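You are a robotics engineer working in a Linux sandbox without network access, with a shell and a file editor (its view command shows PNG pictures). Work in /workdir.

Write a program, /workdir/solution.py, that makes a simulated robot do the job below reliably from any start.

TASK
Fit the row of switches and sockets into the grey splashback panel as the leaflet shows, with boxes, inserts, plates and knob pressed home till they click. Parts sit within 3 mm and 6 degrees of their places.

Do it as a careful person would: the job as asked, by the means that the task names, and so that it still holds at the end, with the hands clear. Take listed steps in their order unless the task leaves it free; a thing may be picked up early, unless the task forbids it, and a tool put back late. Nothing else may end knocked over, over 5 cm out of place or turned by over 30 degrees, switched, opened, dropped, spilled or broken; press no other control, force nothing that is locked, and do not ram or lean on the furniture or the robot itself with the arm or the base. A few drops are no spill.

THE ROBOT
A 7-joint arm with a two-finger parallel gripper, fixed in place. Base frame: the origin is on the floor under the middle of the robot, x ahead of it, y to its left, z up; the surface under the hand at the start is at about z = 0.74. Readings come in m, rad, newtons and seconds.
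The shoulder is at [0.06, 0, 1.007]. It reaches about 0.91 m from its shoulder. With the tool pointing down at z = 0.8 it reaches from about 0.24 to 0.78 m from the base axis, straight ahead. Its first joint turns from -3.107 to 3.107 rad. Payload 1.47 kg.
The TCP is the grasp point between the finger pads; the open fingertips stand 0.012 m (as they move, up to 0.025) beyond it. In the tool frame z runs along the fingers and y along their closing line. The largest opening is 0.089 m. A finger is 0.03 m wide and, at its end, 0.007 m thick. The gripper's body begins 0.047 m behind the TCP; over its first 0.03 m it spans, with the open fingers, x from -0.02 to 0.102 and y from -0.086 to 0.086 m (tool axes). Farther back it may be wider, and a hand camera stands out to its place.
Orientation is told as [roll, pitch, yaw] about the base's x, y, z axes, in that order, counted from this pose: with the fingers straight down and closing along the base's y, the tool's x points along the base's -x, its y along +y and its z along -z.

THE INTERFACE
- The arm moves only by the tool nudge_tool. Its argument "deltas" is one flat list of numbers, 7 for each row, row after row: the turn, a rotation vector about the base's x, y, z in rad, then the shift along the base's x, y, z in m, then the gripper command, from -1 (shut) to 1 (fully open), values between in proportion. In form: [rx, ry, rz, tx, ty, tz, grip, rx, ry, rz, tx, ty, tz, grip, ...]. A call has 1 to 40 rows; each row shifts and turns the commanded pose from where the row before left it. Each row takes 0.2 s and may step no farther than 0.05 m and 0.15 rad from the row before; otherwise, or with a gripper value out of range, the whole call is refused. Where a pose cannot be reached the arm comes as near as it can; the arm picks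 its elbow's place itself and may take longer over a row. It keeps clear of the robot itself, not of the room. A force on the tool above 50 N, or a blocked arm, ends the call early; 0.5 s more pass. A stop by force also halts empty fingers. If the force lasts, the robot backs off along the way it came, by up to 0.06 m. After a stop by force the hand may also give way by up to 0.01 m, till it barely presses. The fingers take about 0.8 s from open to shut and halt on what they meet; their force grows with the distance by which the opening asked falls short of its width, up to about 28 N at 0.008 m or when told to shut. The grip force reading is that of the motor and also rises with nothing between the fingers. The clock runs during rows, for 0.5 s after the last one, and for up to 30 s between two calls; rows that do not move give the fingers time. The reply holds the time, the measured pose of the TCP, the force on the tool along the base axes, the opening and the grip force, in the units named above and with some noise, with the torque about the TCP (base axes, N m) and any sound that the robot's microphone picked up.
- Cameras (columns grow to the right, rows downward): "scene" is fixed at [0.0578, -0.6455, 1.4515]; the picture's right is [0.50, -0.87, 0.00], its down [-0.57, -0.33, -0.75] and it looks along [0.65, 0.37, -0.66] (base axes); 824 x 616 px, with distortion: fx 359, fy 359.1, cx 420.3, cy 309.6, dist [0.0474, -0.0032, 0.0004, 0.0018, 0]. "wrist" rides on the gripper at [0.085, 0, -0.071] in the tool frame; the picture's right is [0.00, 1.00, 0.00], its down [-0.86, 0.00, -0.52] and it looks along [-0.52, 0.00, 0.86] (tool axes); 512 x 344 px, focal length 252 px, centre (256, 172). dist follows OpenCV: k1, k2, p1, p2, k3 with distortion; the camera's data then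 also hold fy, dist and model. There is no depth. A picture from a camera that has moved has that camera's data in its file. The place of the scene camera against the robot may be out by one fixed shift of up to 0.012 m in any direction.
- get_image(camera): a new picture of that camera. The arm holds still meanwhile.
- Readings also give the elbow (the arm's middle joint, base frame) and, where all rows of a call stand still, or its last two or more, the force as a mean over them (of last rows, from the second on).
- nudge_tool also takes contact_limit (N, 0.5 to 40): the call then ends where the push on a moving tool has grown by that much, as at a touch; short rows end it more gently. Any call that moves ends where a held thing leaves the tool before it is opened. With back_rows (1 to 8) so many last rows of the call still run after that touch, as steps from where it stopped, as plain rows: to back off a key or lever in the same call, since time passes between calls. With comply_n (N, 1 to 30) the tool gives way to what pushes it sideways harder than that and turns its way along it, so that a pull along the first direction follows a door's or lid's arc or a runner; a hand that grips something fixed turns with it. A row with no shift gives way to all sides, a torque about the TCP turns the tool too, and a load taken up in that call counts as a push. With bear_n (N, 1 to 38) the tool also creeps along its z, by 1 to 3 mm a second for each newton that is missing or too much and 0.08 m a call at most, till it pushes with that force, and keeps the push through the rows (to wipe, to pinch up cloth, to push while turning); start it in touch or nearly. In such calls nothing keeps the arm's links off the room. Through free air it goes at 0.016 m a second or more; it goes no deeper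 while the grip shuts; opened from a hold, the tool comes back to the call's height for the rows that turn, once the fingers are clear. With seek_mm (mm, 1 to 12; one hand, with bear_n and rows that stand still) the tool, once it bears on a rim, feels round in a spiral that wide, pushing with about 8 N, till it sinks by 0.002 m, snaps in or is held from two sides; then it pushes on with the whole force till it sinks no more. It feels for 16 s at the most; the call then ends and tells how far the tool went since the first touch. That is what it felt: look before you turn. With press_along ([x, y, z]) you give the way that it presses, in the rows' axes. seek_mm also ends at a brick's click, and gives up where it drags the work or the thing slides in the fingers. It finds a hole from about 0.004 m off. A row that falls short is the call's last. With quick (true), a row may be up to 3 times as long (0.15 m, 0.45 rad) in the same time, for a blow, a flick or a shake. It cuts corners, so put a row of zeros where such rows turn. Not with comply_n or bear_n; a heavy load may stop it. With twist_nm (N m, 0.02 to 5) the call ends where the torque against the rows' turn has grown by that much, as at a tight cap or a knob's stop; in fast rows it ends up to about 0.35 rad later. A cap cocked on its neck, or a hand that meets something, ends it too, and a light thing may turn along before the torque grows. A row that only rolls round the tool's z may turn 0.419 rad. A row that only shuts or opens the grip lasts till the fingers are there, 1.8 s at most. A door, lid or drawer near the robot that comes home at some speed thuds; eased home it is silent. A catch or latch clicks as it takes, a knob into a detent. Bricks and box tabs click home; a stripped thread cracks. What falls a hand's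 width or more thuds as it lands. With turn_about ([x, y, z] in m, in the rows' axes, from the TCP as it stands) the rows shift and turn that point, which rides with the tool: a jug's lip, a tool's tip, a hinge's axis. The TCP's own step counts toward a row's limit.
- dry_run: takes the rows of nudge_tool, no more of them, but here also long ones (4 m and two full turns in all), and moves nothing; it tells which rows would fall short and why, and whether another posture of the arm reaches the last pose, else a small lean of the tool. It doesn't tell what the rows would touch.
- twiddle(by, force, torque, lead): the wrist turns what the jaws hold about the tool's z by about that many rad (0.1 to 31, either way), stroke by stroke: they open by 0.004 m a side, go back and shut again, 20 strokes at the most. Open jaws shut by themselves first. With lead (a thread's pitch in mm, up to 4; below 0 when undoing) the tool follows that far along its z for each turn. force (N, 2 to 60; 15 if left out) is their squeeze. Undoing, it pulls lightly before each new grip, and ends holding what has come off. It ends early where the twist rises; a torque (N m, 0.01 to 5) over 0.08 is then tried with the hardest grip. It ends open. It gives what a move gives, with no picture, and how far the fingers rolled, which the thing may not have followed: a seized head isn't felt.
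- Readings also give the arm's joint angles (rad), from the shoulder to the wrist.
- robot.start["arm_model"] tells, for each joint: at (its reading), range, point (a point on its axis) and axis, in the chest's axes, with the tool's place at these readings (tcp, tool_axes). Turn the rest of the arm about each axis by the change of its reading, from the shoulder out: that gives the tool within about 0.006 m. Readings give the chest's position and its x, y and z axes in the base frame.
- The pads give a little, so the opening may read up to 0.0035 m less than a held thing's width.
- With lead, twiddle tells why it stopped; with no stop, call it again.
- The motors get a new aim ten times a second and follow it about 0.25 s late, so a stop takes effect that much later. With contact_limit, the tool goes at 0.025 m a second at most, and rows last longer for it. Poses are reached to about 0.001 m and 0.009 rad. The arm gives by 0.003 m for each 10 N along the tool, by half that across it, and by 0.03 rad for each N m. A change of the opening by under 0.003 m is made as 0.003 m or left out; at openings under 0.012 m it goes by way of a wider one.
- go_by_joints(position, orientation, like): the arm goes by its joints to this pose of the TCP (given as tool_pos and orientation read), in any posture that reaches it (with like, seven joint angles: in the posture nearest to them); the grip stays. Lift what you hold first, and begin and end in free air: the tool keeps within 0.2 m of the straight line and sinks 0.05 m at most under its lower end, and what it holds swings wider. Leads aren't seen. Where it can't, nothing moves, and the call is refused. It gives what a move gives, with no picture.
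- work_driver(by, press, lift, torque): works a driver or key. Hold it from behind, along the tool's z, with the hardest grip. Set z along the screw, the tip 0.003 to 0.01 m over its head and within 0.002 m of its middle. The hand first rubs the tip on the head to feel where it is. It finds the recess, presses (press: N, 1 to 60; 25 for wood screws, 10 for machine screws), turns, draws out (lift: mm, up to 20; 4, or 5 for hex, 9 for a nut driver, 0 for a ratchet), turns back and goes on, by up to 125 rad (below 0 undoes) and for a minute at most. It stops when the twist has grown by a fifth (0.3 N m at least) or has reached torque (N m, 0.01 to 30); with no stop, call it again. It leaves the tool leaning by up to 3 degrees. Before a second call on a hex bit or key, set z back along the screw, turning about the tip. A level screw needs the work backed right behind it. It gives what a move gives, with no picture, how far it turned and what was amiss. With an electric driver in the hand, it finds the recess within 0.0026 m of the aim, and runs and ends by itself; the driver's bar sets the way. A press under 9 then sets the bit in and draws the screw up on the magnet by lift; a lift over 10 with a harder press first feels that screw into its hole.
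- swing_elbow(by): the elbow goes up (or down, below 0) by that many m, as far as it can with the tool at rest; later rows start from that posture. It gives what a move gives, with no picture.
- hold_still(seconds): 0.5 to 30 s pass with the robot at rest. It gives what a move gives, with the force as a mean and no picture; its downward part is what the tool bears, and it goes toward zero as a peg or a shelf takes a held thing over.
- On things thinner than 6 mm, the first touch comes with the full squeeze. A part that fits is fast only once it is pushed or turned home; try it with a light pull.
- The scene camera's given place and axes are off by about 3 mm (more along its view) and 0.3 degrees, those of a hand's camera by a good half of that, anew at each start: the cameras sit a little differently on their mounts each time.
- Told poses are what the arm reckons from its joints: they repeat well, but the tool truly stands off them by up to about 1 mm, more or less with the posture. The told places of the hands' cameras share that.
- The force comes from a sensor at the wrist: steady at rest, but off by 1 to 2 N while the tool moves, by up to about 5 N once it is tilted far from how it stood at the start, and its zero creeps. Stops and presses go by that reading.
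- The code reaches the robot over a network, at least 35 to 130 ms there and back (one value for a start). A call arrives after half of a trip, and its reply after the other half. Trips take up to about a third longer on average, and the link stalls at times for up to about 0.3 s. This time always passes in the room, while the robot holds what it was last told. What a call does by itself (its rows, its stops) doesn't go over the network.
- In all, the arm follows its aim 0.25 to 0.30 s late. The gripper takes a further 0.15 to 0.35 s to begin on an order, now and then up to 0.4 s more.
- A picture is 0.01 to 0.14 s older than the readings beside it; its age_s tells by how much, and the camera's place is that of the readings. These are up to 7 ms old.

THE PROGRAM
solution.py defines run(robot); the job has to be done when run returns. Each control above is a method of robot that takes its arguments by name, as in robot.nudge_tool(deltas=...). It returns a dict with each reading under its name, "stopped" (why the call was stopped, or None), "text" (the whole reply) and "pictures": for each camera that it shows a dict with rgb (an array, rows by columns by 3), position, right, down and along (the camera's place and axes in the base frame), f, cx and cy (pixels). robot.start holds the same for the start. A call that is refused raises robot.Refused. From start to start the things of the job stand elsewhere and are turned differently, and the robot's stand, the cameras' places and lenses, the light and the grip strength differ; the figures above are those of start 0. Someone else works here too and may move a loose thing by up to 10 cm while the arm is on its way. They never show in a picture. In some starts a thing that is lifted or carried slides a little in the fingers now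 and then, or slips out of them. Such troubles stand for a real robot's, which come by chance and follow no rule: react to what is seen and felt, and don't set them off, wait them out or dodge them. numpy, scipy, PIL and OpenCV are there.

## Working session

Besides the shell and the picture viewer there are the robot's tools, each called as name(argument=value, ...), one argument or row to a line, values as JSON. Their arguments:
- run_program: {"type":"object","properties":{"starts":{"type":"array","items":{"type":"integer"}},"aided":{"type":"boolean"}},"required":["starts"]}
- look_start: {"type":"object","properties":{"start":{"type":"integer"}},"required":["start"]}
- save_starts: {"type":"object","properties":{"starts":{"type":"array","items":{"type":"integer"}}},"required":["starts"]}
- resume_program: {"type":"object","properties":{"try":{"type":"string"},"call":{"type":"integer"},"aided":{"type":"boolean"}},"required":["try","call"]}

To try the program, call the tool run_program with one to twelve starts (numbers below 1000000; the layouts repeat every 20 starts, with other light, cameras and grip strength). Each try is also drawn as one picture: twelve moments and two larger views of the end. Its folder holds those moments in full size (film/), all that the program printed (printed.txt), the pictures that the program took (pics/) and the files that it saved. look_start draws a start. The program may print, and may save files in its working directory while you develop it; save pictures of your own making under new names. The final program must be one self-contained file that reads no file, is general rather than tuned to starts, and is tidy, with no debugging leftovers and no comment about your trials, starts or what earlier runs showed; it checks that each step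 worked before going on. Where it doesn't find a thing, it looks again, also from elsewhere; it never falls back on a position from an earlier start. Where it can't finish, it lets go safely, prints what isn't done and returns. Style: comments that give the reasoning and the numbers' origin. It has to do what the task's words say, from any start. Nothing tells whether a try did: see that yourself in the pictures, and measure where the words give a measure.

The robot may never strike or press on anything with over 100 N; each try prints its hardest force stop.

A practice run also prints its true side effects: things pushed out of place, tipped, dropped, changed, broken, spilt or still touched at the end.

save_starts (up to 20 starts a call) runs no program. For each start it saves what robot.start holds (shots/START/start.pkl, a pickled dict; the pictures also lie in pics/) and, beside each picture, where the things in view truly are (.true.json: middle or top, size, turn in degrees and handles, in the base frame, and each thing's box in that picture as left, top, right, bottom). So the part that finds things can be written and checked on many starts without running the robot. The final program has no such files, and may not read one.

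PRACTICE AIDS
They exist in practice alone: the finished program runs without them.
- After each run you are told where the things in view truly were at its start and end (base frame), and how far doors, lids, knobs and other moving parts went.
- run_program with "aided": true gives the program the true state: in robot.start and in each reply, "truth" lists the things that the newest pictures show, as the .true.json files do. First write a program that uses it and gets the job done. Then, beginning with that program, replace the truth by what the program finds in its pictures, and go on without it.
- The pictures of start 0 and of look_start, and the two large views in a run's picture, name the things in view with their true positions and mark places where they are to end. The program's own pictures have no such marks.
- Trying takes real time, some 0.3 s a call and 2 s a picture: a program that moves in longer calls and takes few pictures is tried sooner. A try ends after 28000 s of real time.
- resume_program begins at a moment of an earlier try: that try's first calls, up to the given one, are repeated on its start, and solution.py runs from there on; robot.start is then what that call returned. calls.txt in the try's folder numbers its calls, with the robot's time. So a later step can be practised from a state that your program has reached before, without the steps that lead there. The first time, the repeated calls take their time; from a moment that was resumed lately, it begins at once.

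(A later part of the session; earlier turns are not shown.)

run_program(
  starts=[460,461,462,463,464,465,466,467,468,469],
)

```text
start 460: the program ran to its end; ended at 125 s after 55 calls; force stops 0; side effects: none; picture: runs/123_start460/film.png
truly, at the start (base frame, m): cover frame middle [0.384, 0.033, 0.746], turned -95.0 degrees; flush box middle [0.519, -0.008, 0.758], turned -122.0 degrees; flush box middle [0.516, 0.375, 0.758], turned 100.0 degrees; flush box middle [0.635, 0.045, 0.758], turned -59.0 degrees; flush box middle [0.413, 0.492, 0.758], turned -12.0 degrees; red light switch insert middle [0.446, -0.273, 0.758], turned -26.0 degrees; blue dimmer insert middle [0.547, -0.537, 0.766], turned -105.0 degrees; black socket insert middle [0.373, -0.502, 0.758], turned 64.0 degrees; green aerial insert middle [0.67, -0.36, 0.758], turned -58.0 degrees; rocker plate middle [0.627, -0.198, 0.748], turned -144.0 degrees; dimmer plate middle [0.603, 0.256, 0.746], turned -2.0 degrees; socket plate middle [0.336, -0.274, 0.748], turned 175.0 degrees; aerial plate middle [0.705, 0.352, 0.748], turned 26.0 degrees; dimmer knob middle [0.478, -0.458, 0.747], turned -111.0 degrees
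truly, at the end (base frame, m): cover frame middle [0.384, 0.033, 0.746], turned -95.0 degrees; flush box middle [0.519, -0.008, 0.758], turned -122.0 degrees; flush box middle [0.516, 0.375, 0.758], turned 100.0 degrees; flush box middle [0.635, 0.045, 0.758], turned -59.0 degrees; flush box middle [0.413, 0.492, 0.758], turned -12.0 degrees; red light switch insert middle [0.446, -0.273, 0.758], turned -26.0 degrees; blue dimmer insert middle [0.547, -0.537, 0.766], turned -105.0 degrees; black socket insert middle [0.373, -0.502, 0.758], turned 64.0 degrees; green aerial insert middle [0.67, -0.36, 0.758], turned -58.0 degrees; rocker plate middle [0.627, -0.198, 0.748], turned -144.0 degrees; dimmer plate middle [0.603, 0.256, 0.746], turned -2.0 degrees; socket plate middle [0.336, -0.274, 0.748], turned 175.0 degrees; aerial plate middle [0.705, 0.352, 0.748], turned 26.0 degrees; dimmer knob middle [0.478, -0.458, 0.747], turned -111.0 degrees; leaflet middle [0.842, -0.033, 0.873], turned -98.0 degrees
a box lies under the board, and its flange is wider than the holes
Not fitted: box, box, box, box, red insert, blue insert, black insert, green insert, cover frame, rocker plate, dimmer plate, socket plate, aerial plate, knob

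start 461: the program ran to its end; ended at 793 s after 437 calls; force stops 0; side effects: none; picture: runs/123_start461/film.png
truly, at the start (base frame, m): cover frame middle [0.412, 0.21, 0.746], turned -49.0 degrees; flush box middle [0.472, 0.493, 0.758], turned 139.0 degrees; flush box middle [0.121, 0.448, 0.758], turned 28.0 degrees; flush box middle [0.286, 0.511, 0.758], turned -76.0 degrees; flush box middle [0.166, 0.556, 0.758], turned 8.0 degrees; red light switch insert middle [0.594, 0.368, 0.758], turned 33.0 degrees; blue dimmer insert middle [0.552, 0.053, 0.766], turned -146.0 degrees; black socket insert middle [0.661, 0.156, 0.758], turned 3.0 degrees; green aerial insert middle [0.683, -0.056, 0.758], turned -44.0 degrees; rocker plate middle [0.719, 0.268, 0.748], turned 106.0 degrees; dimmer plate middle [0.36, 0.602, 0.746], turned -25.0 degrees; socket plate middle [0.901, 0.075, 0.748], turned -131.0 degrees; aerial plate middle [0.273, 0.679, 0.748], turned -81.0 degrees; dimmer knob middle [0.749, -0.119, 0.747], turned 155.0 degrees
truly, at the end (base frame, m): cover frame middle [0.487, 0.317, 0.803], turned -45.0 degrees; rocker plate middle [0.411, 0.392, 0.812], turned -45.0 degrees; dimmer plate middle [0.461, 0.342, 0.81], turned -46.0 degrees; socket plate middle [0.512, 0.292, 0.812], turned -45.0 degrees; aerial plate middle [0.562, 0.241, 0.812], turned -45.0 degrees; dimmer knob middle [0.461, 0.342, 0.824], turned -149.0 degrees; leaflet middle [0.636, 0.58, 0.873], turned -47.0 degrees
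All parts are fitted.

start 462: the program ran to its end; ended at 750 s after 432 calls; force stops 0; side effects: none; picture: runs/123_start462/film.png
truly, at the start (base frame, m): cover frame middle [0.377, 0.16, 0.746], turned -39.0 degrees; flush box middle [0.219, 0.317, 0.758], turned -40.0 degrees; flush box middle [0.117, 0.376, 0.758], turned -49.0 degrees; flush box middle [0.264, 0.405, 0.758], turned 141.0 degrees; flush box middle [0.176, 0.46, 0.758], turned -25.0 degrees; red light switch insert middle [0.541, -0.053, 0.758], turned 103.0 degrees; blue dimmer insert middle [0.769, -0.045, 0.766], turned 70.0 degrees; black socket insert middle [0.651, 0.287, 0.758], turned 133.0 degrees; green aerial insert middle [0.704, -0.144, 0.758], turned 64.0 degrees; rocker plate middle [0.677, 0.022, 0.748], turned 154.0 degrees; dimmer plate middle [0.258, 0.684, 0.746], turned -119.0 degrees; socket plate middle [0.609, 0.127, 0.748], turned 0.0 degrees; aerial plate middle [0.263, 0.563, 0.748], turned -65.0 degrees; dimmer knob middle [0.718, 0.127, 0.747], turned 150.0 degrees; leaflet middle [0.69, 0.492, 0.873], turned -42.0 degrees
truly, at the end (base frame, m): cover frame middle [0.451, 0.282, 0.803], turned -45.0 degrees; rocker plate middle [0.376, 0.357, 0.812], turned -44.0 degrees; dimmer plate middle [0.426, 0.307, 0.81], turned -135.0 degrees; socket plate middle [0.476, 0.256, 0.812], turned -45.0 degrees; aerial plate middle [0.526, 0.206, 0.812], turned -44.0 degrees; dimmer knob middle [0.426, 0.307, 0.824], turned -175.0 degrees; leaflet middle [0.69, 0.492, 0.873], turned -42.0 degrees
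All parts are fitted.

start 463: the program ran to its end; ended at 765 s after 433 calls; force stops 0; side effects: none; picture: runs/123_start463/film.png
truly, at the start (base frame, m): cover frame middle [0.306, 0.281, 0.746], turned -47.0 degrees; flush box middle [0.141, 0.434, 0.758], turned -90.0 degrees; flush box middle [0.002, 0.585, 0.758], turned 70.0 degrees; flush box middle [0.466, 0.51, 0.758], turned 39.0 degrees; flush box middle [0.241, 0.59, 0.758], turned -12.0 degrees; red light switch insert middle [0.662, -0.072, 0.758], turned 21.0 degrees; blue dimmer insert middle [0.508, 0.109, 0.766], turned -76.0 degrees; black socket insert middle [0.64, 0.169, 0.758], turned 170.0 degrees; green aerial insert middle [0.588, 0.03, 0.758], turned -33.0 degrees; rocker plate middle [0.641, 0.336, 0.748], turned 172.0 degrees; dimmer plate middle [0.389, 0.571, 0.746], turned 13.0 degrees; socket plate middle [0.788, 0.319, 0.748], turned -166.0 degrees; aerial plate middle [0.332, 0.661, 0.748], turned 28.0 degrees; dimmer knob middle [0.727, 0.012, 0.747], turned -178.0 degrees
truly, at the end (base frame, m): cover frame middle [0.452, 0.352, 0.803], turned -45.0 degrees; rocker plate middle [0.376, 0.427, 0.812], turned -45.0 degrees; dimmer plate middle [0.426, 0.377, 0.81], turned -45.0 degrees; socket plate middle [0.476, 0.327, 0.812], turned 135.0 degrees; aerial plate middle [0.526, 0.277, 0.812], turned -45.0 degrees; dimmer knob middle [0.426, 0.377, 0.824], turned -133.0 degrees; leaflet middle [0.619, 0.603, 0.873], turned -49.0 degrees
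All parts are fitted.

start 464: the program ran to its end; ended at 698 s after 391 calls; force stops 0; side effects: none; picture: runs/123_start464/film.png
truly, at the start (base frame, m): cover frame middle [0.309, 0.232, 0.746], turned -44.0 degrees; flush box middle [0.431, 0.452, 0.758], turned 41.0 degrees; flush box middle [0.006, 0.522, 0.758], turned 167.0 degrees; flush box middle [0.229, 0.567, 0.758], turned -75.0 degrees; flush box middle [0.103, 0.44, 0.758], turned 126.0 degrees; red light switch insert middle [0.478, 0.082, 0.758], turned -19.0 degrees; blue dimmer insert middle [0.524, 0.37, 0.766], turned -62.0 degrees; black socket insert middle [0.749, 0.044, 0.758], turned 39.0 degrees; green aerial insert middle [0.536, -0.021, 0.758], turned -94.0 degrees; rocker plate middle [0.644, 0.102, 0.748], turned -32.0 degrees; dimmer plate middle [0.379, 0.545, 0.746], turned -37.0 degrees; socket plate middle [0.7, 0.187, 0.748], turned -150.0 degrees; aerial plate middle [0.179, 0.691, 0.748], turned -104.0 degrees; dimmer knob middle [0.545, 0.235, 0.747], turned -118.0 degrees
truly, at the end (base frame, m): cover frame middle [0.381, 0.352, 0.803], turned -45.0 degrees; rocker plate middle [0.305, 0.427, 0.812], turned -45.0 degrees; dimmer plate middle [0.355, 0.377, 0.81], turned -45.0 degrees; socket plate middle [0.406, 0.327, 0.812], turned -45.0 degrees; aerial plate middle [0.456, 0.277, 0.812], turned 135.0 degrees; dimmer knob middle [0.355, 0.377, 0.824], turned -27.0 degrees; leaflet middle [0.545, 0.644, 0.873], turned -47.0 degrees
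the fingers met something on their way to the box
All parts are fitted.

start 465: the program ran to its end; ended at 835 s after 463 calls; force stops 0; side effects: none; picture: runs/123_start465/film.png
truly, at the start (base frame, m): cover frame middle [0.272, 0.281, 0.746], turned -45.0 degrees; flush box middle [0.057, 0.448, 0.758], turned -92.0 degrees; flush box middle [-0.036, 0.537, 0.758], turned -30.0 degrees; flush box middle [0.416, 0.482, 0.758], turned 136.0 degrees; flush box middle [0.245, 0.546, 0.758], turned -124.0 degrees; red light switch insert middle [0.554, 0.338, 0.758], turned 143.0 degrees; blue dimmer insert middle [0.418, 0.081, 0.766], turned -77.0 degrees; black socket insert middle [0.6, 0.209, 0.758], turned -175.0 degrees; green aerial insert middle [0.496, -0.021, 0.758], turned 69.0 degrees; rocker plate middle [0.735, 0.283, 0.748], turned -133.0 degrees; dimmer plate middle [0.052, 0.635, 0.746], turned -119.0 degrees; socket plate middle [0.749, 0.107, 0.748], turned -151.0 degrees; aerial plate middle [0.213, 0.788, 0.748], turned 4.0 degrees; dimmer knob middle [0.562, 0.038, 0.747], turned -160.0 degrees
truly, at the end (base frame, m): cover frame middle [0.381, 0.352, 0.803], turned -45.0 degrees; rocker plate middle [0.305, 0.427, 0.812], turned -46.0 degrees; dimmer plate middle [0.355, 0.377, 0.81], turned -135.0 degrees; socket plate middle [0.406, 0.327, 0.812], turned -45.0 degrees; aerial plate middle [0.456, 0.277, 0.812], turned -45.0 degrees; dimmer knob middle [0.355, 0.377, 0.824], turned -118.0 degrees; leaflet middle [0.61, 0.592, 0.873], turned -48.0 degrees
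the cover frame has slipped out of the fingers
the fingers did not take the dimmer plate as they should
All parts are fitted.

start 466: the program ran to its end; ended at 1138 s after 630 calls; force stops 0; side effects: none; picture: runs/123_start466/film.png
truly, at the start (base frame, m): cover frame middle [0.399, 0.234, 0.746], turned -49.0 degrees; flush box middle [0.192, 0.384, 0.758], turned -128.0 degrees; flush box middle [0.077, 0.542, 0.758], turned 150.0 degrees; flush box middle [0.168, 0.591, 0.758], turned 35.0 degrees; flush box middle [0.277, 0.619, 0.758], turned -140.0 degrees; red light switch insert middle [0.622, 0.406, 0.758], turned -164.0 degrees; blue dimmer insert middle [0.597, 0.056, 0.766], turned -124.0 degrees; black socket insert middle [0.645, 0.156, 0.758], turned 150.0 degrees; green aerial insert middle [0.696, -0.003, 0.758], turned -27.0 degrees; rocker plate middle [0.838, 0.084, 0.748], turned -105.0 degrees; dimmer plate middle [0.37, 0.515, 0.746], turned -120.0 degrees; socket plate middle [0.748, 0.19, 0.748], turned -54.0 degrees; aerial plate middle [0.243, 0.467, 0.748], turned 5.0 degrees; dimmer knob middle [0.777, -0.096, 0.747], turned -150.0 degrees
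truly, at the end (base frame, m): cover frame middle [0.487, 0.317, 0.803], turned -45.0 degrees; rocker plate middle [0.411, 0.392, 0.812], turned -45.0 degrees; dimmer plate middle [0.461, 0.342, 0.81], turned 135.0 degrees; socket plate middle [0.512, 0.292, 0.812], turned -45.0 degrees; aerial plate middle [0.562, 0.241, 0.812], turned -45.0 degrees; dimmer knob middle [0.461, 0.342, 0.824], turned -98.0 degrees; leaflet middle [0.698, 0.577, 0.873], turned -41.0 degrees
the box does not go in
the box does not go in
the fingers did not take the red insert as they should
All parts are fitted.

start 467: the program ran to its end; ended at 793 s after 438 calls; force stops 0; side effects: none; picture: runs/123_start467/film.png
truly, at the start (base frame, m): cover frame middle [0.437, 0.261, 0.746], turned -48.0 degrees; flush box middle [0.201, 0.443, 0.758], turned -41.0 degrees; flush box middle [0.267, 0.655, 0.758], turned 41.0 degrees; flush box middle [0.497, 0.542, 0.758], turned 49.0 degrees; flush box middle [0.077, 0.603, 0.758], turned 168.0 degrees; red light switch insert middle [0.668, 0.212, 0.758], turned 147.0 degrees; blue dimmer insert middle [0.604, 0.095, 0.766], turned -147.0 degrees; black socket insert middle [0.825, 0.268, 0.758], turned 72.0 degrees; green aerial insert middle [0.856, 0.09, 0.758], turned -105.0 degrees; rocker plate middle [0.726, 0.109, 0.748], turned -18.0 degrees; dimmer plate middle [0.421, 0.655, 0.746], turned -97.0 degrees; socket plate middle [0.789, -0.069, 0.748], turned 4.0 degrees; aerial plate middle [0.279, 0.516, 0.748], turned 3.0 degrees; dimmer knob middle [0.732, 0.005, 0.747], turned -44.0 degrees
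truly, at the end (base frame, m): cover frame middle [0.487, 0.388, 0.803], turned -45.0 degrees; rocker plate middle [0.411, 0.463, 0.812], turned -45.0 degrees; dimmer plate middle [0.461, 0.413, 0.81], turned -135.0 degrees; socket plate middle [0.512, 0.362, 0.812], turned 135.0 degrees; aerial plate middle [0.562, 0.312, 0.812], turned -45.0 degrees; dimmer knob middle [0.461, 0.413, 0.824], turned 1.0 degrees; leaflet middle [0.659, 0.666, 0.873], turned -46.0 degrees
All parts are fitted.

start 468: the program ran to its end; ended at 700 s after 385 calls; force stops 0; side effects: none; picture: runs/123_start468/film.png
truly, at the start (base frame, m): cover frame middle [0.293, 0.235, 0.746], turned -43.0 degrees; flush box middle [0.076, 0.43, 0.758], turned 96.0 degrees; flush box middle [-0.004, 0.699, 0.758], turned -171.0 degrees; flush box middle [0.247, 0.543, 0.758], turned -151.0 degrees; flush box middle [0.376, 0.506, 0.758], turned -139.0 degrees; red light switch insert middle [0.5, 0.156, 0.758], turned -47.0 degrees; blue dimmer insert middle [0.539, -0.046, 0.766], turned 19.0 degrees; black socket insert middle [0.689, -0.018, 0.758], turned -130.0 degrees; green aerial insert middle [0.729, 0.157, 0.758], turned 82.0 degrees; rocker plate middle [0.481, 0.044, 0.748], turned 105.0 degrees; dimmer plate middle [0.322, 0.618, 0.746], turned -141.0 degrees; socket plate middle [0.637, 0.271, 0.748], turned -144.0 degrees; aerial plate middle [0.173, 0.626, 0.748], turned -33.0 degrees; dimmer knob middle [0.637, 0.125, 0.747], turned -105.0 degrees
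truly, at the end (base frame, m): cover frame middle [0.38, 0.353, 0.803], turned -45.0 degrees; rocker plate middle [0.305, 0.427, 0.812], turned -45.0 degrees; dimmer plate middle [0.355, 0.377, 0.81], turned -135.0 degrees; socket plate middle [0.406, 0.327, 0.812], turned -45.0 degrees; aerial plate middle [0.456, 0.277, 0.812], turned -45.0 degrees; dimmer knob middle [0.355, 0.377, 0.824], turned -72.0 degrees; leaflet middle [0.641, 0.509, 0.873], turned -48.0 degrees
All parts are fitted.

start 469: the program ran to its end; ended at 770 s after 421 calls; force stops 0; side effects: none; picture: runs/123_start469/film.png
truly, at the start (base frame, m): cover frame middle [0.277, 0.226, 0.746], turned -50.0 degrees; flush box middle [0.122, 0.393, 0.758], turned -62.0 degrees; flush box middle [0.181, 0.537, 0.758], turned 121.0 degrees; flush box middle [0.291, 0.766, 0.758], turned -124.0 degrees; flush box middle [0.104, 0.777, 0.758], turned 35.0 degrees; red light switch insert middle [0.523, 0.202, 0.758], turned -119.0 degrees; blue dimmer insert middle [0.623, 0.121, 0.766], turned -132.0 degrees; black socket insert middle [0.747, 0.167, 0.758], turned 109.0 degrees; green aerial insert middle [0.451, 0.055, 0.758], turned -38.0 degrees; rocker plate middle [0.488, 0.457, 0.748], turned -116.0 degrees; dimmer plate middle [0.347, 0.578, 0.746], turned -22.0 degrees; socket plate middle [0.588, 0.33, 0.748], turned 160.0 degrees; aerial plate middle [0.14, 0.662, 0.748], turned 91.0 degrees; dimmer knob middle [0.562, 0.042, 0.747], turned 18.0 degrees
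truly, at the end (base frame, m): cover frame middle [0.345, 0.387, 0.803], turned -45.0 degrees; rocker plate middle [0.27, 0.463, 0.812], turned -45.0 degrees; dimmer plate middle [0.32, 0.413, 0.81], turned -45.0 degrees; socket plate middle [0.37, 0.362, 0.812], turned 135.0 degrees; aerial plate middle [0.42, 0.312, 0.812], turned 135.0 degrees; dimmer knob middle [0.32, 0.413, 0.824], turned 60.0 degrees; leaflet middle [0.55, 0.639, 0.873], turned -47.0 degrees
All parts are fitted.
```

```bash
cd /workdir; cmp solution.py tmp/final_v5.py && echo "solution.py == final_v5"; cmp solution.py runs/123_start469/solution.py && echo "same as run 123"; grep -nE "log\(|_snap|pickle|open\(|truth" solution.py; wc -l solution.py; ls runs | tail -3
```

```text
solution.py == final_v5
same as run 123
1860 solution.py
123_start467
123_start468
123_start469
```

run_program(
  starts=[470,471,472,473,474,475,476,477,478,479],
)

```text
start 470: the program ran to its end; ended at 895 s after 495 calls; force stops 0; side effects: none; picture: runs/124_start470/film.png
truly, at the start (base frame, m): cover frame middle [0.431, 0.12, 0.746], turned -48.0 degrees; flush box middle [0.335, 0.426, 0.758], turned 164.0 degrees; flush box middle [0.2, 0.41, 0.758], turned -132.0 degrees; flush box middle [0.247, 0.309, 0.758], turned -175.0 degrees; flush box middle [0.19, 0.554, 0.758], turned -70.0 degrees; red light switch insert middle [0.709, 0.039, 0.758], turned -123.0 degrees; blue dimmer insert middle [0.582, -0.05, 0.766], turned -78.0 degrees; black socket insert middle [0.864, -0.128, 0.758], turned -138.0 degrees; green aerial insert middle [0.738, -0.161, 0.758], turned 67.0 degrees; rocker plate middle [0.857, -0.012, 0.748], turned 124.0 degrees; dimmer plate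 middle [0.522, 0.398, 0.746], turned -120.0 degrees; socket plate middle [0.45, 0.295, 0.748], turned 73.0 degrees; aerial plate middle [0.412, 0.583, 0.748], turned 158.0 degrees; dimmer knob middle [0.79, -0.047, 0.747], turned -175.0 degrees
truly, at the end (base frame, m): cover frame middle [0.487, 0.246, 0.803], turned -45.0 degrees; rocker plate middle [0.411, 0.321, 0.812], turned -45.0 degrees; dimmer plate middle [0.461, 0.271, 0.81], turned -135.0 degrees; socket plate middle [0.512, 0.221, 0.812], turned 135.0 degrees; aerial plate middle [0.562, 0.171, 0.812], turned 135.0 degrees; dimmer knob middle [0.461, 0.271, 0.824], turned -124.0 degrees; leaflet middle [0.745, 0.425, 0.873], turned -50.0 degrees
All parts are fitted.

start 471: the program ran to its end; ended at 845 s after 485 calls; force stops 0; side effects: none; picture: runs/124_start471/film.png
truly, at the start (base frame, m): cover frame middle [0.365, -0.028, 0.746], turned -86.0 degrees; flush box middle [0.34, 0.197, 0.758], turned 81.0 degrees; flush box middle [0.525, 0.3, 0.758], turned 37.0 degrees; flush box middle [0.644, 0.186, 0.758], turned -179.0 degrees; flush box middle [0.468, 0.473, 0.758], turned 16.0 degrees; red light switch insert middle [0.664, -0.018, 0.758], turned 92.0 degrees; blue dimmer insert middle [0.354, -0.289, 0.766], turned 56.0 degrees; black socket insert middle [0.696, -0.422, 0.758], turned 83.0 degrees; green aerial insert middle [0.374, -0.442, 0.758], turned 86.0 degrees; rocker plate middle [0.549, -0.236, 0.748], turned -11.0 degrees; dimmer plate middle [0.524, 0.06, 0.746], turned 8.0 degrees; socket plate middle [0.521, -0.34, 0.748], turned -74.0 degrees; aerial plate middle [0.661, 0.311, 0.748], turned -147.0 degrees; dimmer knob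 middle [0.595, -0.515, 0.747], turned 31.0 degrees
truly, at the end (base frame, m): cover frame middle [0.518, -0.02, 0.803], turned -90.0 degrees; rocker plate middle [0.518, 0.087, 0.812], turned -90.0 degrees; dimmer plate middle [0.518, 0.016, 0.81], turned 90.0 degrees; socket plate middle [0.518, -0.055, 0.812], turned -90.0 degrees; aerial plate middle [0.518, -0.126, 0.812], turned 90.0 degrees; dimmer knob middle [0.518, 0.016, 0.824], turned 74.0 degrees; leaflet middle [0.847, 0.007, 0.873], turned -83.0 degrees
All parts are fitted.

start 472: the program ran to its end; ended at 696 s after 384 calls; force stops 0; side effects: none; picture: runs/124_start472/film.png
truly, at the start (base frame, m): cover frame middle [0.285, 0.247, 0.746], turned -38.0 degrees; flush box middle [0.111, 0.377, 0.758], turned -135.0 degrees; flush box middle [0.216, 0.526, 0.758], turned 107.0 degrees; flush box middle [0.332, 0.578, 0.758], turned 110.0 degrees; flush box middle [0.141, 0.657, 0.758], turned 44.0 degrees; red light switch insert middle [0.455, 0.085, 0.758], turned -170.0 degrees; blue dimmer insert middle [0.649, 0.052, 0.766], turned 18.0 degrees; black socket insert middle [0.633, 0.223, 0.758], turned -79.0 degrees; green aerial insert middle [0.734, 0.172, 0.758], turned 128.0 degrees; rocker plate middle [0.525, 0.181, 0.748], turned 45.0 degrees; dimmer plate middle [-0.074, 0.615, 0.746], turned -43.0 degrees; socket plate middle [0.524, 0.436, 0.748], turned 173.0 degrees; aerial plate middle [0.037, 0.526, 0.748], turned -156.0 degrees; dimmer knob middle [0.613, -0.049, 0.747], turned 97.0 degrees; leaflet middle [0.552, 0.646, 0.873], turned -47.0 degrees
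truly, at the end (base frame, m): cover frame middle [0.38, 0.352, 0.803], turned -45.0 degrees; rocker plate middle [0.305, 0.427, 0.812], turned -45.0 degrees; dimmer plate middle [0.355, 0.377, 0.81], turned -135.0 degrees; socket plate middle [0.406, 0.327, 0.812], turned 135.0 degrees; aerial plate middle [0.456, 0.277, 0.812], turned 135.0 degrees; dimmer knob middle [0.355, 0.377, 0.824], turned 150.0 degrees; leaflet middle [0.552, 0.646, 0.873], turned -47.0 degrees
All parts are fitted.

start 473: the program ran to its end; ended at 981 s after 518 calls; force stops 0; side effects: none; picture: runs/124_start473/film.png
truly, at the start (base frame, m): cover frame middle [0.383, -0.13, 0.746], turned -98.0 degrees; flush box middle [0.632, -0.026, 0.758], turned -3.0 degrees; flush box middle [0.364, 0.11, 0.758], turned -17.0 degrees; flush box middle [0.507, 0.099, 0.758], turned -102.0 degrees; flush box middle [0.498, 0.195, 0.758], turned 4.0 degrees; red light switch insert middle [0.474, -0.43, 0.758], turned -3.0 degrees; blue dimmer insert middle [0.622, -0.433, 0.766], turned 14.0 degrees; black socket insert middle [0.364, -0.491, 0.758], turned -94.0 degrees; green aerial insert middle [0.361, -0.668, 0.758], turned -25.0 degrees; rocker plate middle [0.457, -0.622, 0.748], turned -84.0 degrees; dimmer plate middle [0.627, -0.202, 0.746], turned -7.0 degrees; socket plate middle [0.52, -0.213, 0.748], turned 108.0 degrees; aerial plate middle [0.443, 0.315, 0.748], turned -38.0 degrees; dimmer knob middle [0.671, -0.531, 0.747], turned -117.0 degrees
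truly, at the end (base frame, m): cover frame middle [0.518, -0.17, 0.803], turned -90.0 degrees; rocker plate middle [0.518, -0.063, 0.812], turned -90.0 degrees; dimmer plate middle [0.518, -0.135, 0.81], turned 0.0 degrees; socket plate middle [0.518, -0.206, 0.812], turned 90.0 degrees; aerial plate middle [0.518, -0.276, 0.812], turned -90.0 degrees; dimmer knob middle [0.518, -0.134, 0.824], turned -74.0 degrees; leaflet middle [0.815, -0.094, 0.873], turned -93.0 degrees
the green insert has slipped out of the fingers
the rocker plate has slipped out of the fingers
All parts are fitted.

start 474: the program ran to its end; ended at 1046 s after 577 calls; force stops 0; side effects: none; picture: runs/124_start474/film.png
truly, at the start (base frame, m): cover frame middle [0.277, 0.251, 0.746], turned -54.0 degrees; flush box middle [0.251, 0.587, 0.758], turned -109.0 degrees; flush box middle [-0.019, 0.53, 0.758], turned -14.0 degrees; flush box middle [0.163, 0.451, 0.758], turned 97.0 degrees; flush box middle [0.106, 0.575, 0.758], turned 137.0 degrees; red light switch insert middle [0.771, 0.26, 0.758], turned -91.0 degrees; blue dimmer insert middle [0.648, 0.14, 0.766], turned -39.0 degrees; black socket insert middle [0.711, -0.113, 0.758], turned -1.0 degrees; green aerial insert middle [0.464, 0.099, 0.758], turned 122.0 degrees; rocker plate middle [0.451, 0.464, 0.748], turned -82.0 degrees; dimmer plate middle [0.302, 0.433, 0.746], turned 174.0 degrees; socket plate middle [0.644, 0.296, 0.748], turned -136.0 degrees; aerial plate middle [0.126, 0.703, 0.748], turned -29.0 degrees; dimmer knob middle [0.543, 0.034, 0.747], turned -169.0 degrees
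truly, at the end (base frame, m): cover frame middle [0.38, 0.352, 0.803], turned -45.0 degrees; rocker plate middle [0.305, 0.427, 0.812], turned -45.0 degrees; dimmer plate middle [0.355, 0.377, 0.81], turned -135.0 degrees; socket plate middle [0.406, 0.327, 0.812], turned -45.0 degrees; aerial plate middle [0.456, 0.277, 0.812], turned -45.0 degrees; dimmer knob middle [0.355, 0.377, 0.824], turned -123.0 degrees; leaflet middle [0.607, 0.585, 0.873], turned -36.0 degrees
the green insert has slipped out of the fingers
All parts are fitted.

start 475: the program ran to its end; ended at 819 s after 432 calls; force stops 0; side effects: none; picture: runs/124_start475/film.png
truly, at the start (base frame, m): cover frame middle [0.477, -0.07, 0.746], turned -94.0 degrees; flush box middle [0.519, 0.159, 0.758], turned -73.0 degrees; flush box middle [0.465, 0.272, 0.758], turned 108.0 degrees; flush box middle [0.727, 0.085, 0.758], turned 115.0 degrees; flush box middle [0.529, 0.433, 0.758], turned 23.0 degrees; red light switch insert middle [0.47, -0.565, 0.758], turned 29.0 degrees; blue dimmer insert middle [0.464, -0.299, 0.766], turned 90.0 degrees; black socket insert middle [0.586, -0.405, 0.758], turned -63.0 degrees; green aerial insert middle [0.479, -0.45, 0.758], turned -4.0 degrees; rocker plate middle [0.748, -0.036, 0.748], turned -8.0 degrees; dimmer plate middle [0.663, 0.254, 0.746], turned 46.0 degrees; socket plate middle [0.718, -0.273, 0.748], turned 149.0 degrees; aerial plate middle [0.733, 0.381, 0.748], turned 75.0 degrees; dimmer knob middle [0.785, -0.442, 0.747], turned -159.0 degrees
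truly, at the end (base frame, m): cover frame middle [0.618, -0.07, 0.803], turned -90.0 degrees; rocker plate middle [0.618, 0.037, 0.812], turned -90.0 degrees; dimmer plate middle [0.618, -0.034, 0.81], turned 0.0 degrees; socket plate middle [0.618, -0.105, 0.812], turned 90.0 degrees; aerial plate middle [0.618, -0.176, 0.812], turned 90.0 degrees; dimmer knob middle [0.618, -0.034, 0.824], turned -127.0 degrees; leaflet middle [0.913, -0.151, 0.873], turned -95.0 degrees
All parts are fitted.

start 476: the program ran to its end; ended at 771 s after 420 calls; force stops 0; side effects: none; picture: runs/124_start476/film.png
truly, at the start (base frame, m): cover frame middle [0.454, 0.041, 0.746], turned -90.0 degrees; flush box middle [0.424, 0.292, 0.758], turned 142.0 degrees; flush box middle [0.426, 0.444, 0.758], turned 173.0 degrees; flush box middle [0.701, -0.085, 0.758], turned -21.0 degrees; flush box middle [0.523, 0.43, 0.758], turned 12.0 degrees; red light switch insert middle [0.556, -0.262, 0.758], turned 91.0 degrees; blue dimmer insert middle [0.414, -0.235, 0.766], turned 75.0 degrees; black socket insert middle [0.531, -0.385, 0.758], turned -94.0 degrees; green aerial insert middle [0.43, -0.351, 0.758], turned 14.0 degrees; rocker plate middle [0.642, -0.447, 0.748], turned 28.0 degrees; dimmer plate middle [0.593, 0.287, 0.746], turned 171.0 degrees; socket plate middle [0.662, -0.327, 0.748], turned -14.0 degrees; aerial plate middle [0.705, 0.281, 0.748], turned 169.0 degrees; dimmer knob middle [0.548, -0.482, 0.747], turned 139.0 degrees
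truly, at the end (base frame, m): cover frame middle [0.568, -0.02, 0.803], turned -90.0 degrees; rocker plate middle [0.568, 0.087, 0.812], turned -90.0 degrees; dimmer plate middle [0.568, 0.016, 0.81], turned -180.0 degrees; socket plate middle [0.568, -0.055, 0.812], turned 90.0 degrees; aerial plate middle [0.568, -0.126, 0.812], turned 90.0 degrees; dimmer knob middle [0.568, 0.016, 0.824], turned -176.0 degrees; leaflet middle [0.899, -0.029, 0.873], turned -95.0 degrees
the fingers did not take the box as they should
All parts are fitted.

start 477: the program ran to its end; ended at 773 s after 419 calls; force stops 0; side effects: none; picture: runs/124_start477/film.png
truly, at the start (base frame, m): cover frame middle [0.385, 0.08, 0.746], turned -99.0 degrees; flush box middle [0.376, 0.313, 0.758], turned 152.0 degrees; flush box middle [0.392, 0.423, 0.758], turned -173.0 degrees; flush box middle [0.553, 0.341, 0.758], turned -69.0 degrees; flush box middle [0.536, 0.481, 0.758], turned -149.0 degrees; red light switch insert middle [0.529, -0.22, 0.758], turned 45.0 degrees; blue dimmer insert middle [0.392, -0.232, 0.766], turned -99.0 degrees; black socket insert middle [0.447, -0.47, 0.758], turned 3.0 degrees; green aerial insert middle [0.388, -0.358, 0.758], turned 98.0 degrees; rocker plate middle [0.648, -0.347, 0.748], turned 31.0 degrees; dimmer plate middle [0.692, 0.358, 0.746], turned -22.0 degrees; socket plate middle [0.653, 0.102, 0.748], turned -48.0 degrees; aerial plate middle [0.399, 0.521, 0.748], turned -148.0 degrees; dimmer knob middle [0.62, -0.161, 0.747], turned -142.0 degrees
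truly, at the end (base frame, m): cover frame middle [0.518, 0.08, 0.803], turned -90.0 degrees; rocker plate middle [0.518, 0.187, 0.812], turned -90.0 degrees; dimmer plate middle [0.518, 0.116, 0.81], turned -90.0 degrees; socket plate middle [0.518, 0.045, 0.812], turned -90.0 degrees; aerial plate middle [0.518, -0.026, 0.812], turned 90.0 degrees; dimmer knob middle [0.518, 0.116, 0.824], turned -125.0 degrees; leaflet middle [0.831, 0.033, 0.873], turned -85.0 degrees
All parts are fitted.

start 478: the program ran to its end; ended at 901 s after 493 calls; force stops 0; side effects: none; picture: runs/124_start478/film.png
truly, at the start (base frame, m): cover frame middle [0.468, -0.005, 0.746], turned 91.0 degrees; flush box middle [0.611, 0.307, 0.758], turned 40.0 degrees; flush box middle [0.471, 0.479, 0.758], turned -177.0 degrees; flush box middle [0.753, 0.243, 0.758], turned -81.0 degrees; flush box middle [0.441, 0.212, 0.758], turned -179.0 degrees; red light switch insert middle [0.693, -0.438, 0.758], turned 43.0 degrees; blue dimmer insert middle [0.522, -0.419, 0.766], turned 86.0 degrees; black socket insert middle [0.662, -0.554, 0.758], turned 150.0 degrees; green aerial insert middle [0.498, -0.307, 0.758], turned -38.0 degrees; rocker plate middle [0.505, -0.555, 0.748], turned -118.0 degrees; dimmer plate middle [0.609, -0.07, 0.746], turned -10.0 degrees; socket plate middle [0.714, -0.244, 0.748], turned 140.0 degrees; aerial plate middle [0.719, -0.049, 0.748], turned 1.0 degrees; dimmer knob middle [0.467, -0.201, 0.747], turned 101.0 degrees
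truly, at the end (base frame, m): cover frame middle [0.618, -0.02, 0.803], turned 90.0 degrees; rocker plate middle [0.618, 0.087, 0.812], turned -90.0 degrees; dimmer plate middle [0.618, 0.016, 0.81], turned 90.0 degrees; socket plate middle [0.618, -0.055, 0.812], turned 90.0 degrees; aerial plate middle [0.618, -0.126, 0.812], turned -90.0 degrees; dimmer knob middle [0.618, 0.016, 0.824], turned 127.0 degrees; leaflet middle [0.889, -0.074, 0.873], turned -92.0 degrees
All parts are fitted.

start 479: the program ran to its end; ended at 765 s after 444 calls; force stops 0; side effects: none; picture: runs/124_start479/film.png
truly, at the start (base frame, m): cover frame middle [0.2, 0.319, 0.746], turned -42.0 degrees; flush box middle [0.022, 0.526, 0.758], turned -52.0 degrees; flush box middle [-0.112, 0.552, 0.758], turned 177.0 degrees; flush box middle [0.319, 0.613, 0.758], turned -54.0 degrees; flush box middle [0.022, 0.673, 0.758], turned -123.0 degrees; red light switch insert middle [0.641, 0.284, 0.758], turned -5.0 degrees; blue dimmer insert middle [0.446, 0.493, 0.766], turned 49.0 degrees; black socket insert middle [0.602, -0.035, 0.758], turned -54.0 degrees; green aerial insert middle [0.387, 0.193, 0.758], turned 166.0 degrees; rocker plate middle [0.675, 0.115, 0.748], turned 31.0 degrees; dimmer plate middle [0.122, 0.62, 0.746], turned 169.0 degrees; socket plate middle [0.518, 0.057, 0.748], turned -141.0 degrees; aerial plate middle [0.238, 0.734, 0.748], turned 32.0 degrees; dimmer knob middle [0.538, 0.431, 0.747], turned -47.0 degrees; leaflet middle [0.503, 0.685, 0.873], turned -45.0 degrees
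truly, at the end (base frame, m): cover frame middle [0.31, 0.423, 0.803], turned -45.0 degrees; rocker plate middle [0.234, 0.498, 0.812], turned -44.0 degrees; dimmer plate middle [0.285, 0.448, 0.81], turned 135.0 degrees; socket plate middle [0.335, 0.398, 0.812], turned -45.0 degrees; aerial plate middle [0.385, 0.348, 0.812], turned -45.0 degrees; dimmer knob middle [0.285, 0.448, 0.824], turned -16.0 degrees; leaflet middle [0.503, 0.685, 0.873], turned -45.0 degrees
All parts are fitted.
```

View /workdir/runs/124_start473/film.png

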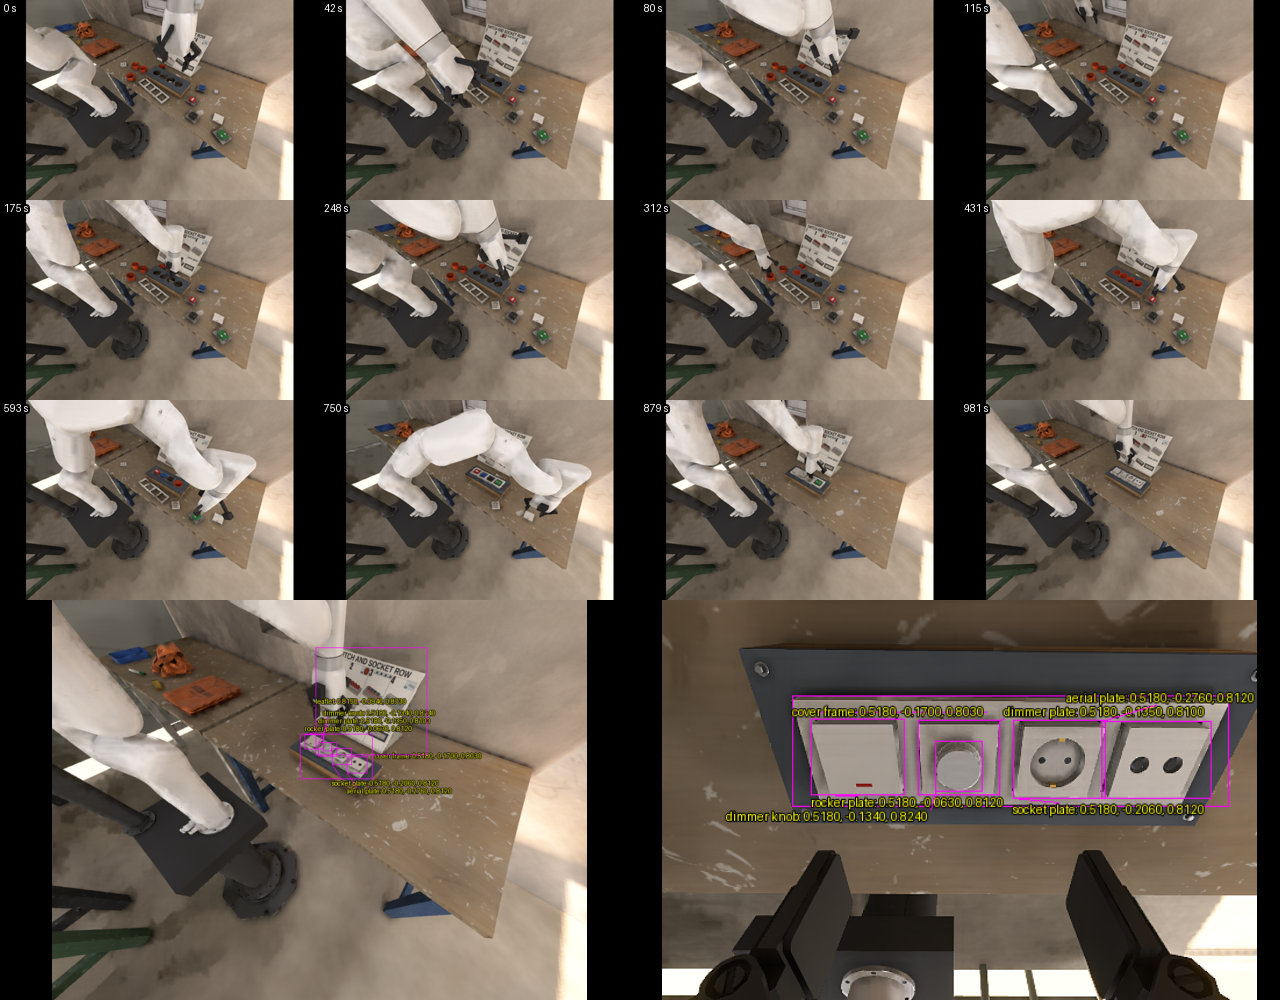

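```bash
cd /workdir; cmp solution.py runs/124_start479/solution.py && echo "final file = the one just run"; cat runs/123_*/printed.txt runs/124_*/printed.txt | grep -v '^$' | sed -E 's/the (box|cover frame|[a-z]+ insert|[a-z]+ plate|knob)/the X/' | sort | uniq -c | sort -rn | cut -c1-120; echo; grep -niE "#.*(start [0-9]|layout|trial|earlier run|practice|debug|todo)" solution.py; awk 'length>100' solution.py | wc -l; grep -nE "^(import|from) " solution.py; python3 -m pyflakes solution.py 2>&1 | head
```

```text
final file = the one just run
     19 All parts are fitted.
      4 the X has slipped out of the fingers
      3 the fingers did not take the X as they should
      2 the X does not go in
      1 the fingers met something on their way to the X
      1 a box lies under the board, and its flange is wider than the holes
      1 Not fitted: box, box, box, box, red insert, blue insert, black insert, green insert, cover frame, rocker plate, 

0
9:from collections import namedtuple
10:from functools import lru_cache
11:from itertools import product
13:import cv2
14:import numpy as np
15:from scipy.spatial import Delaunay
16:from scipy.spatial.transform import Rotation
python3.13: No module named pyflakes
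```

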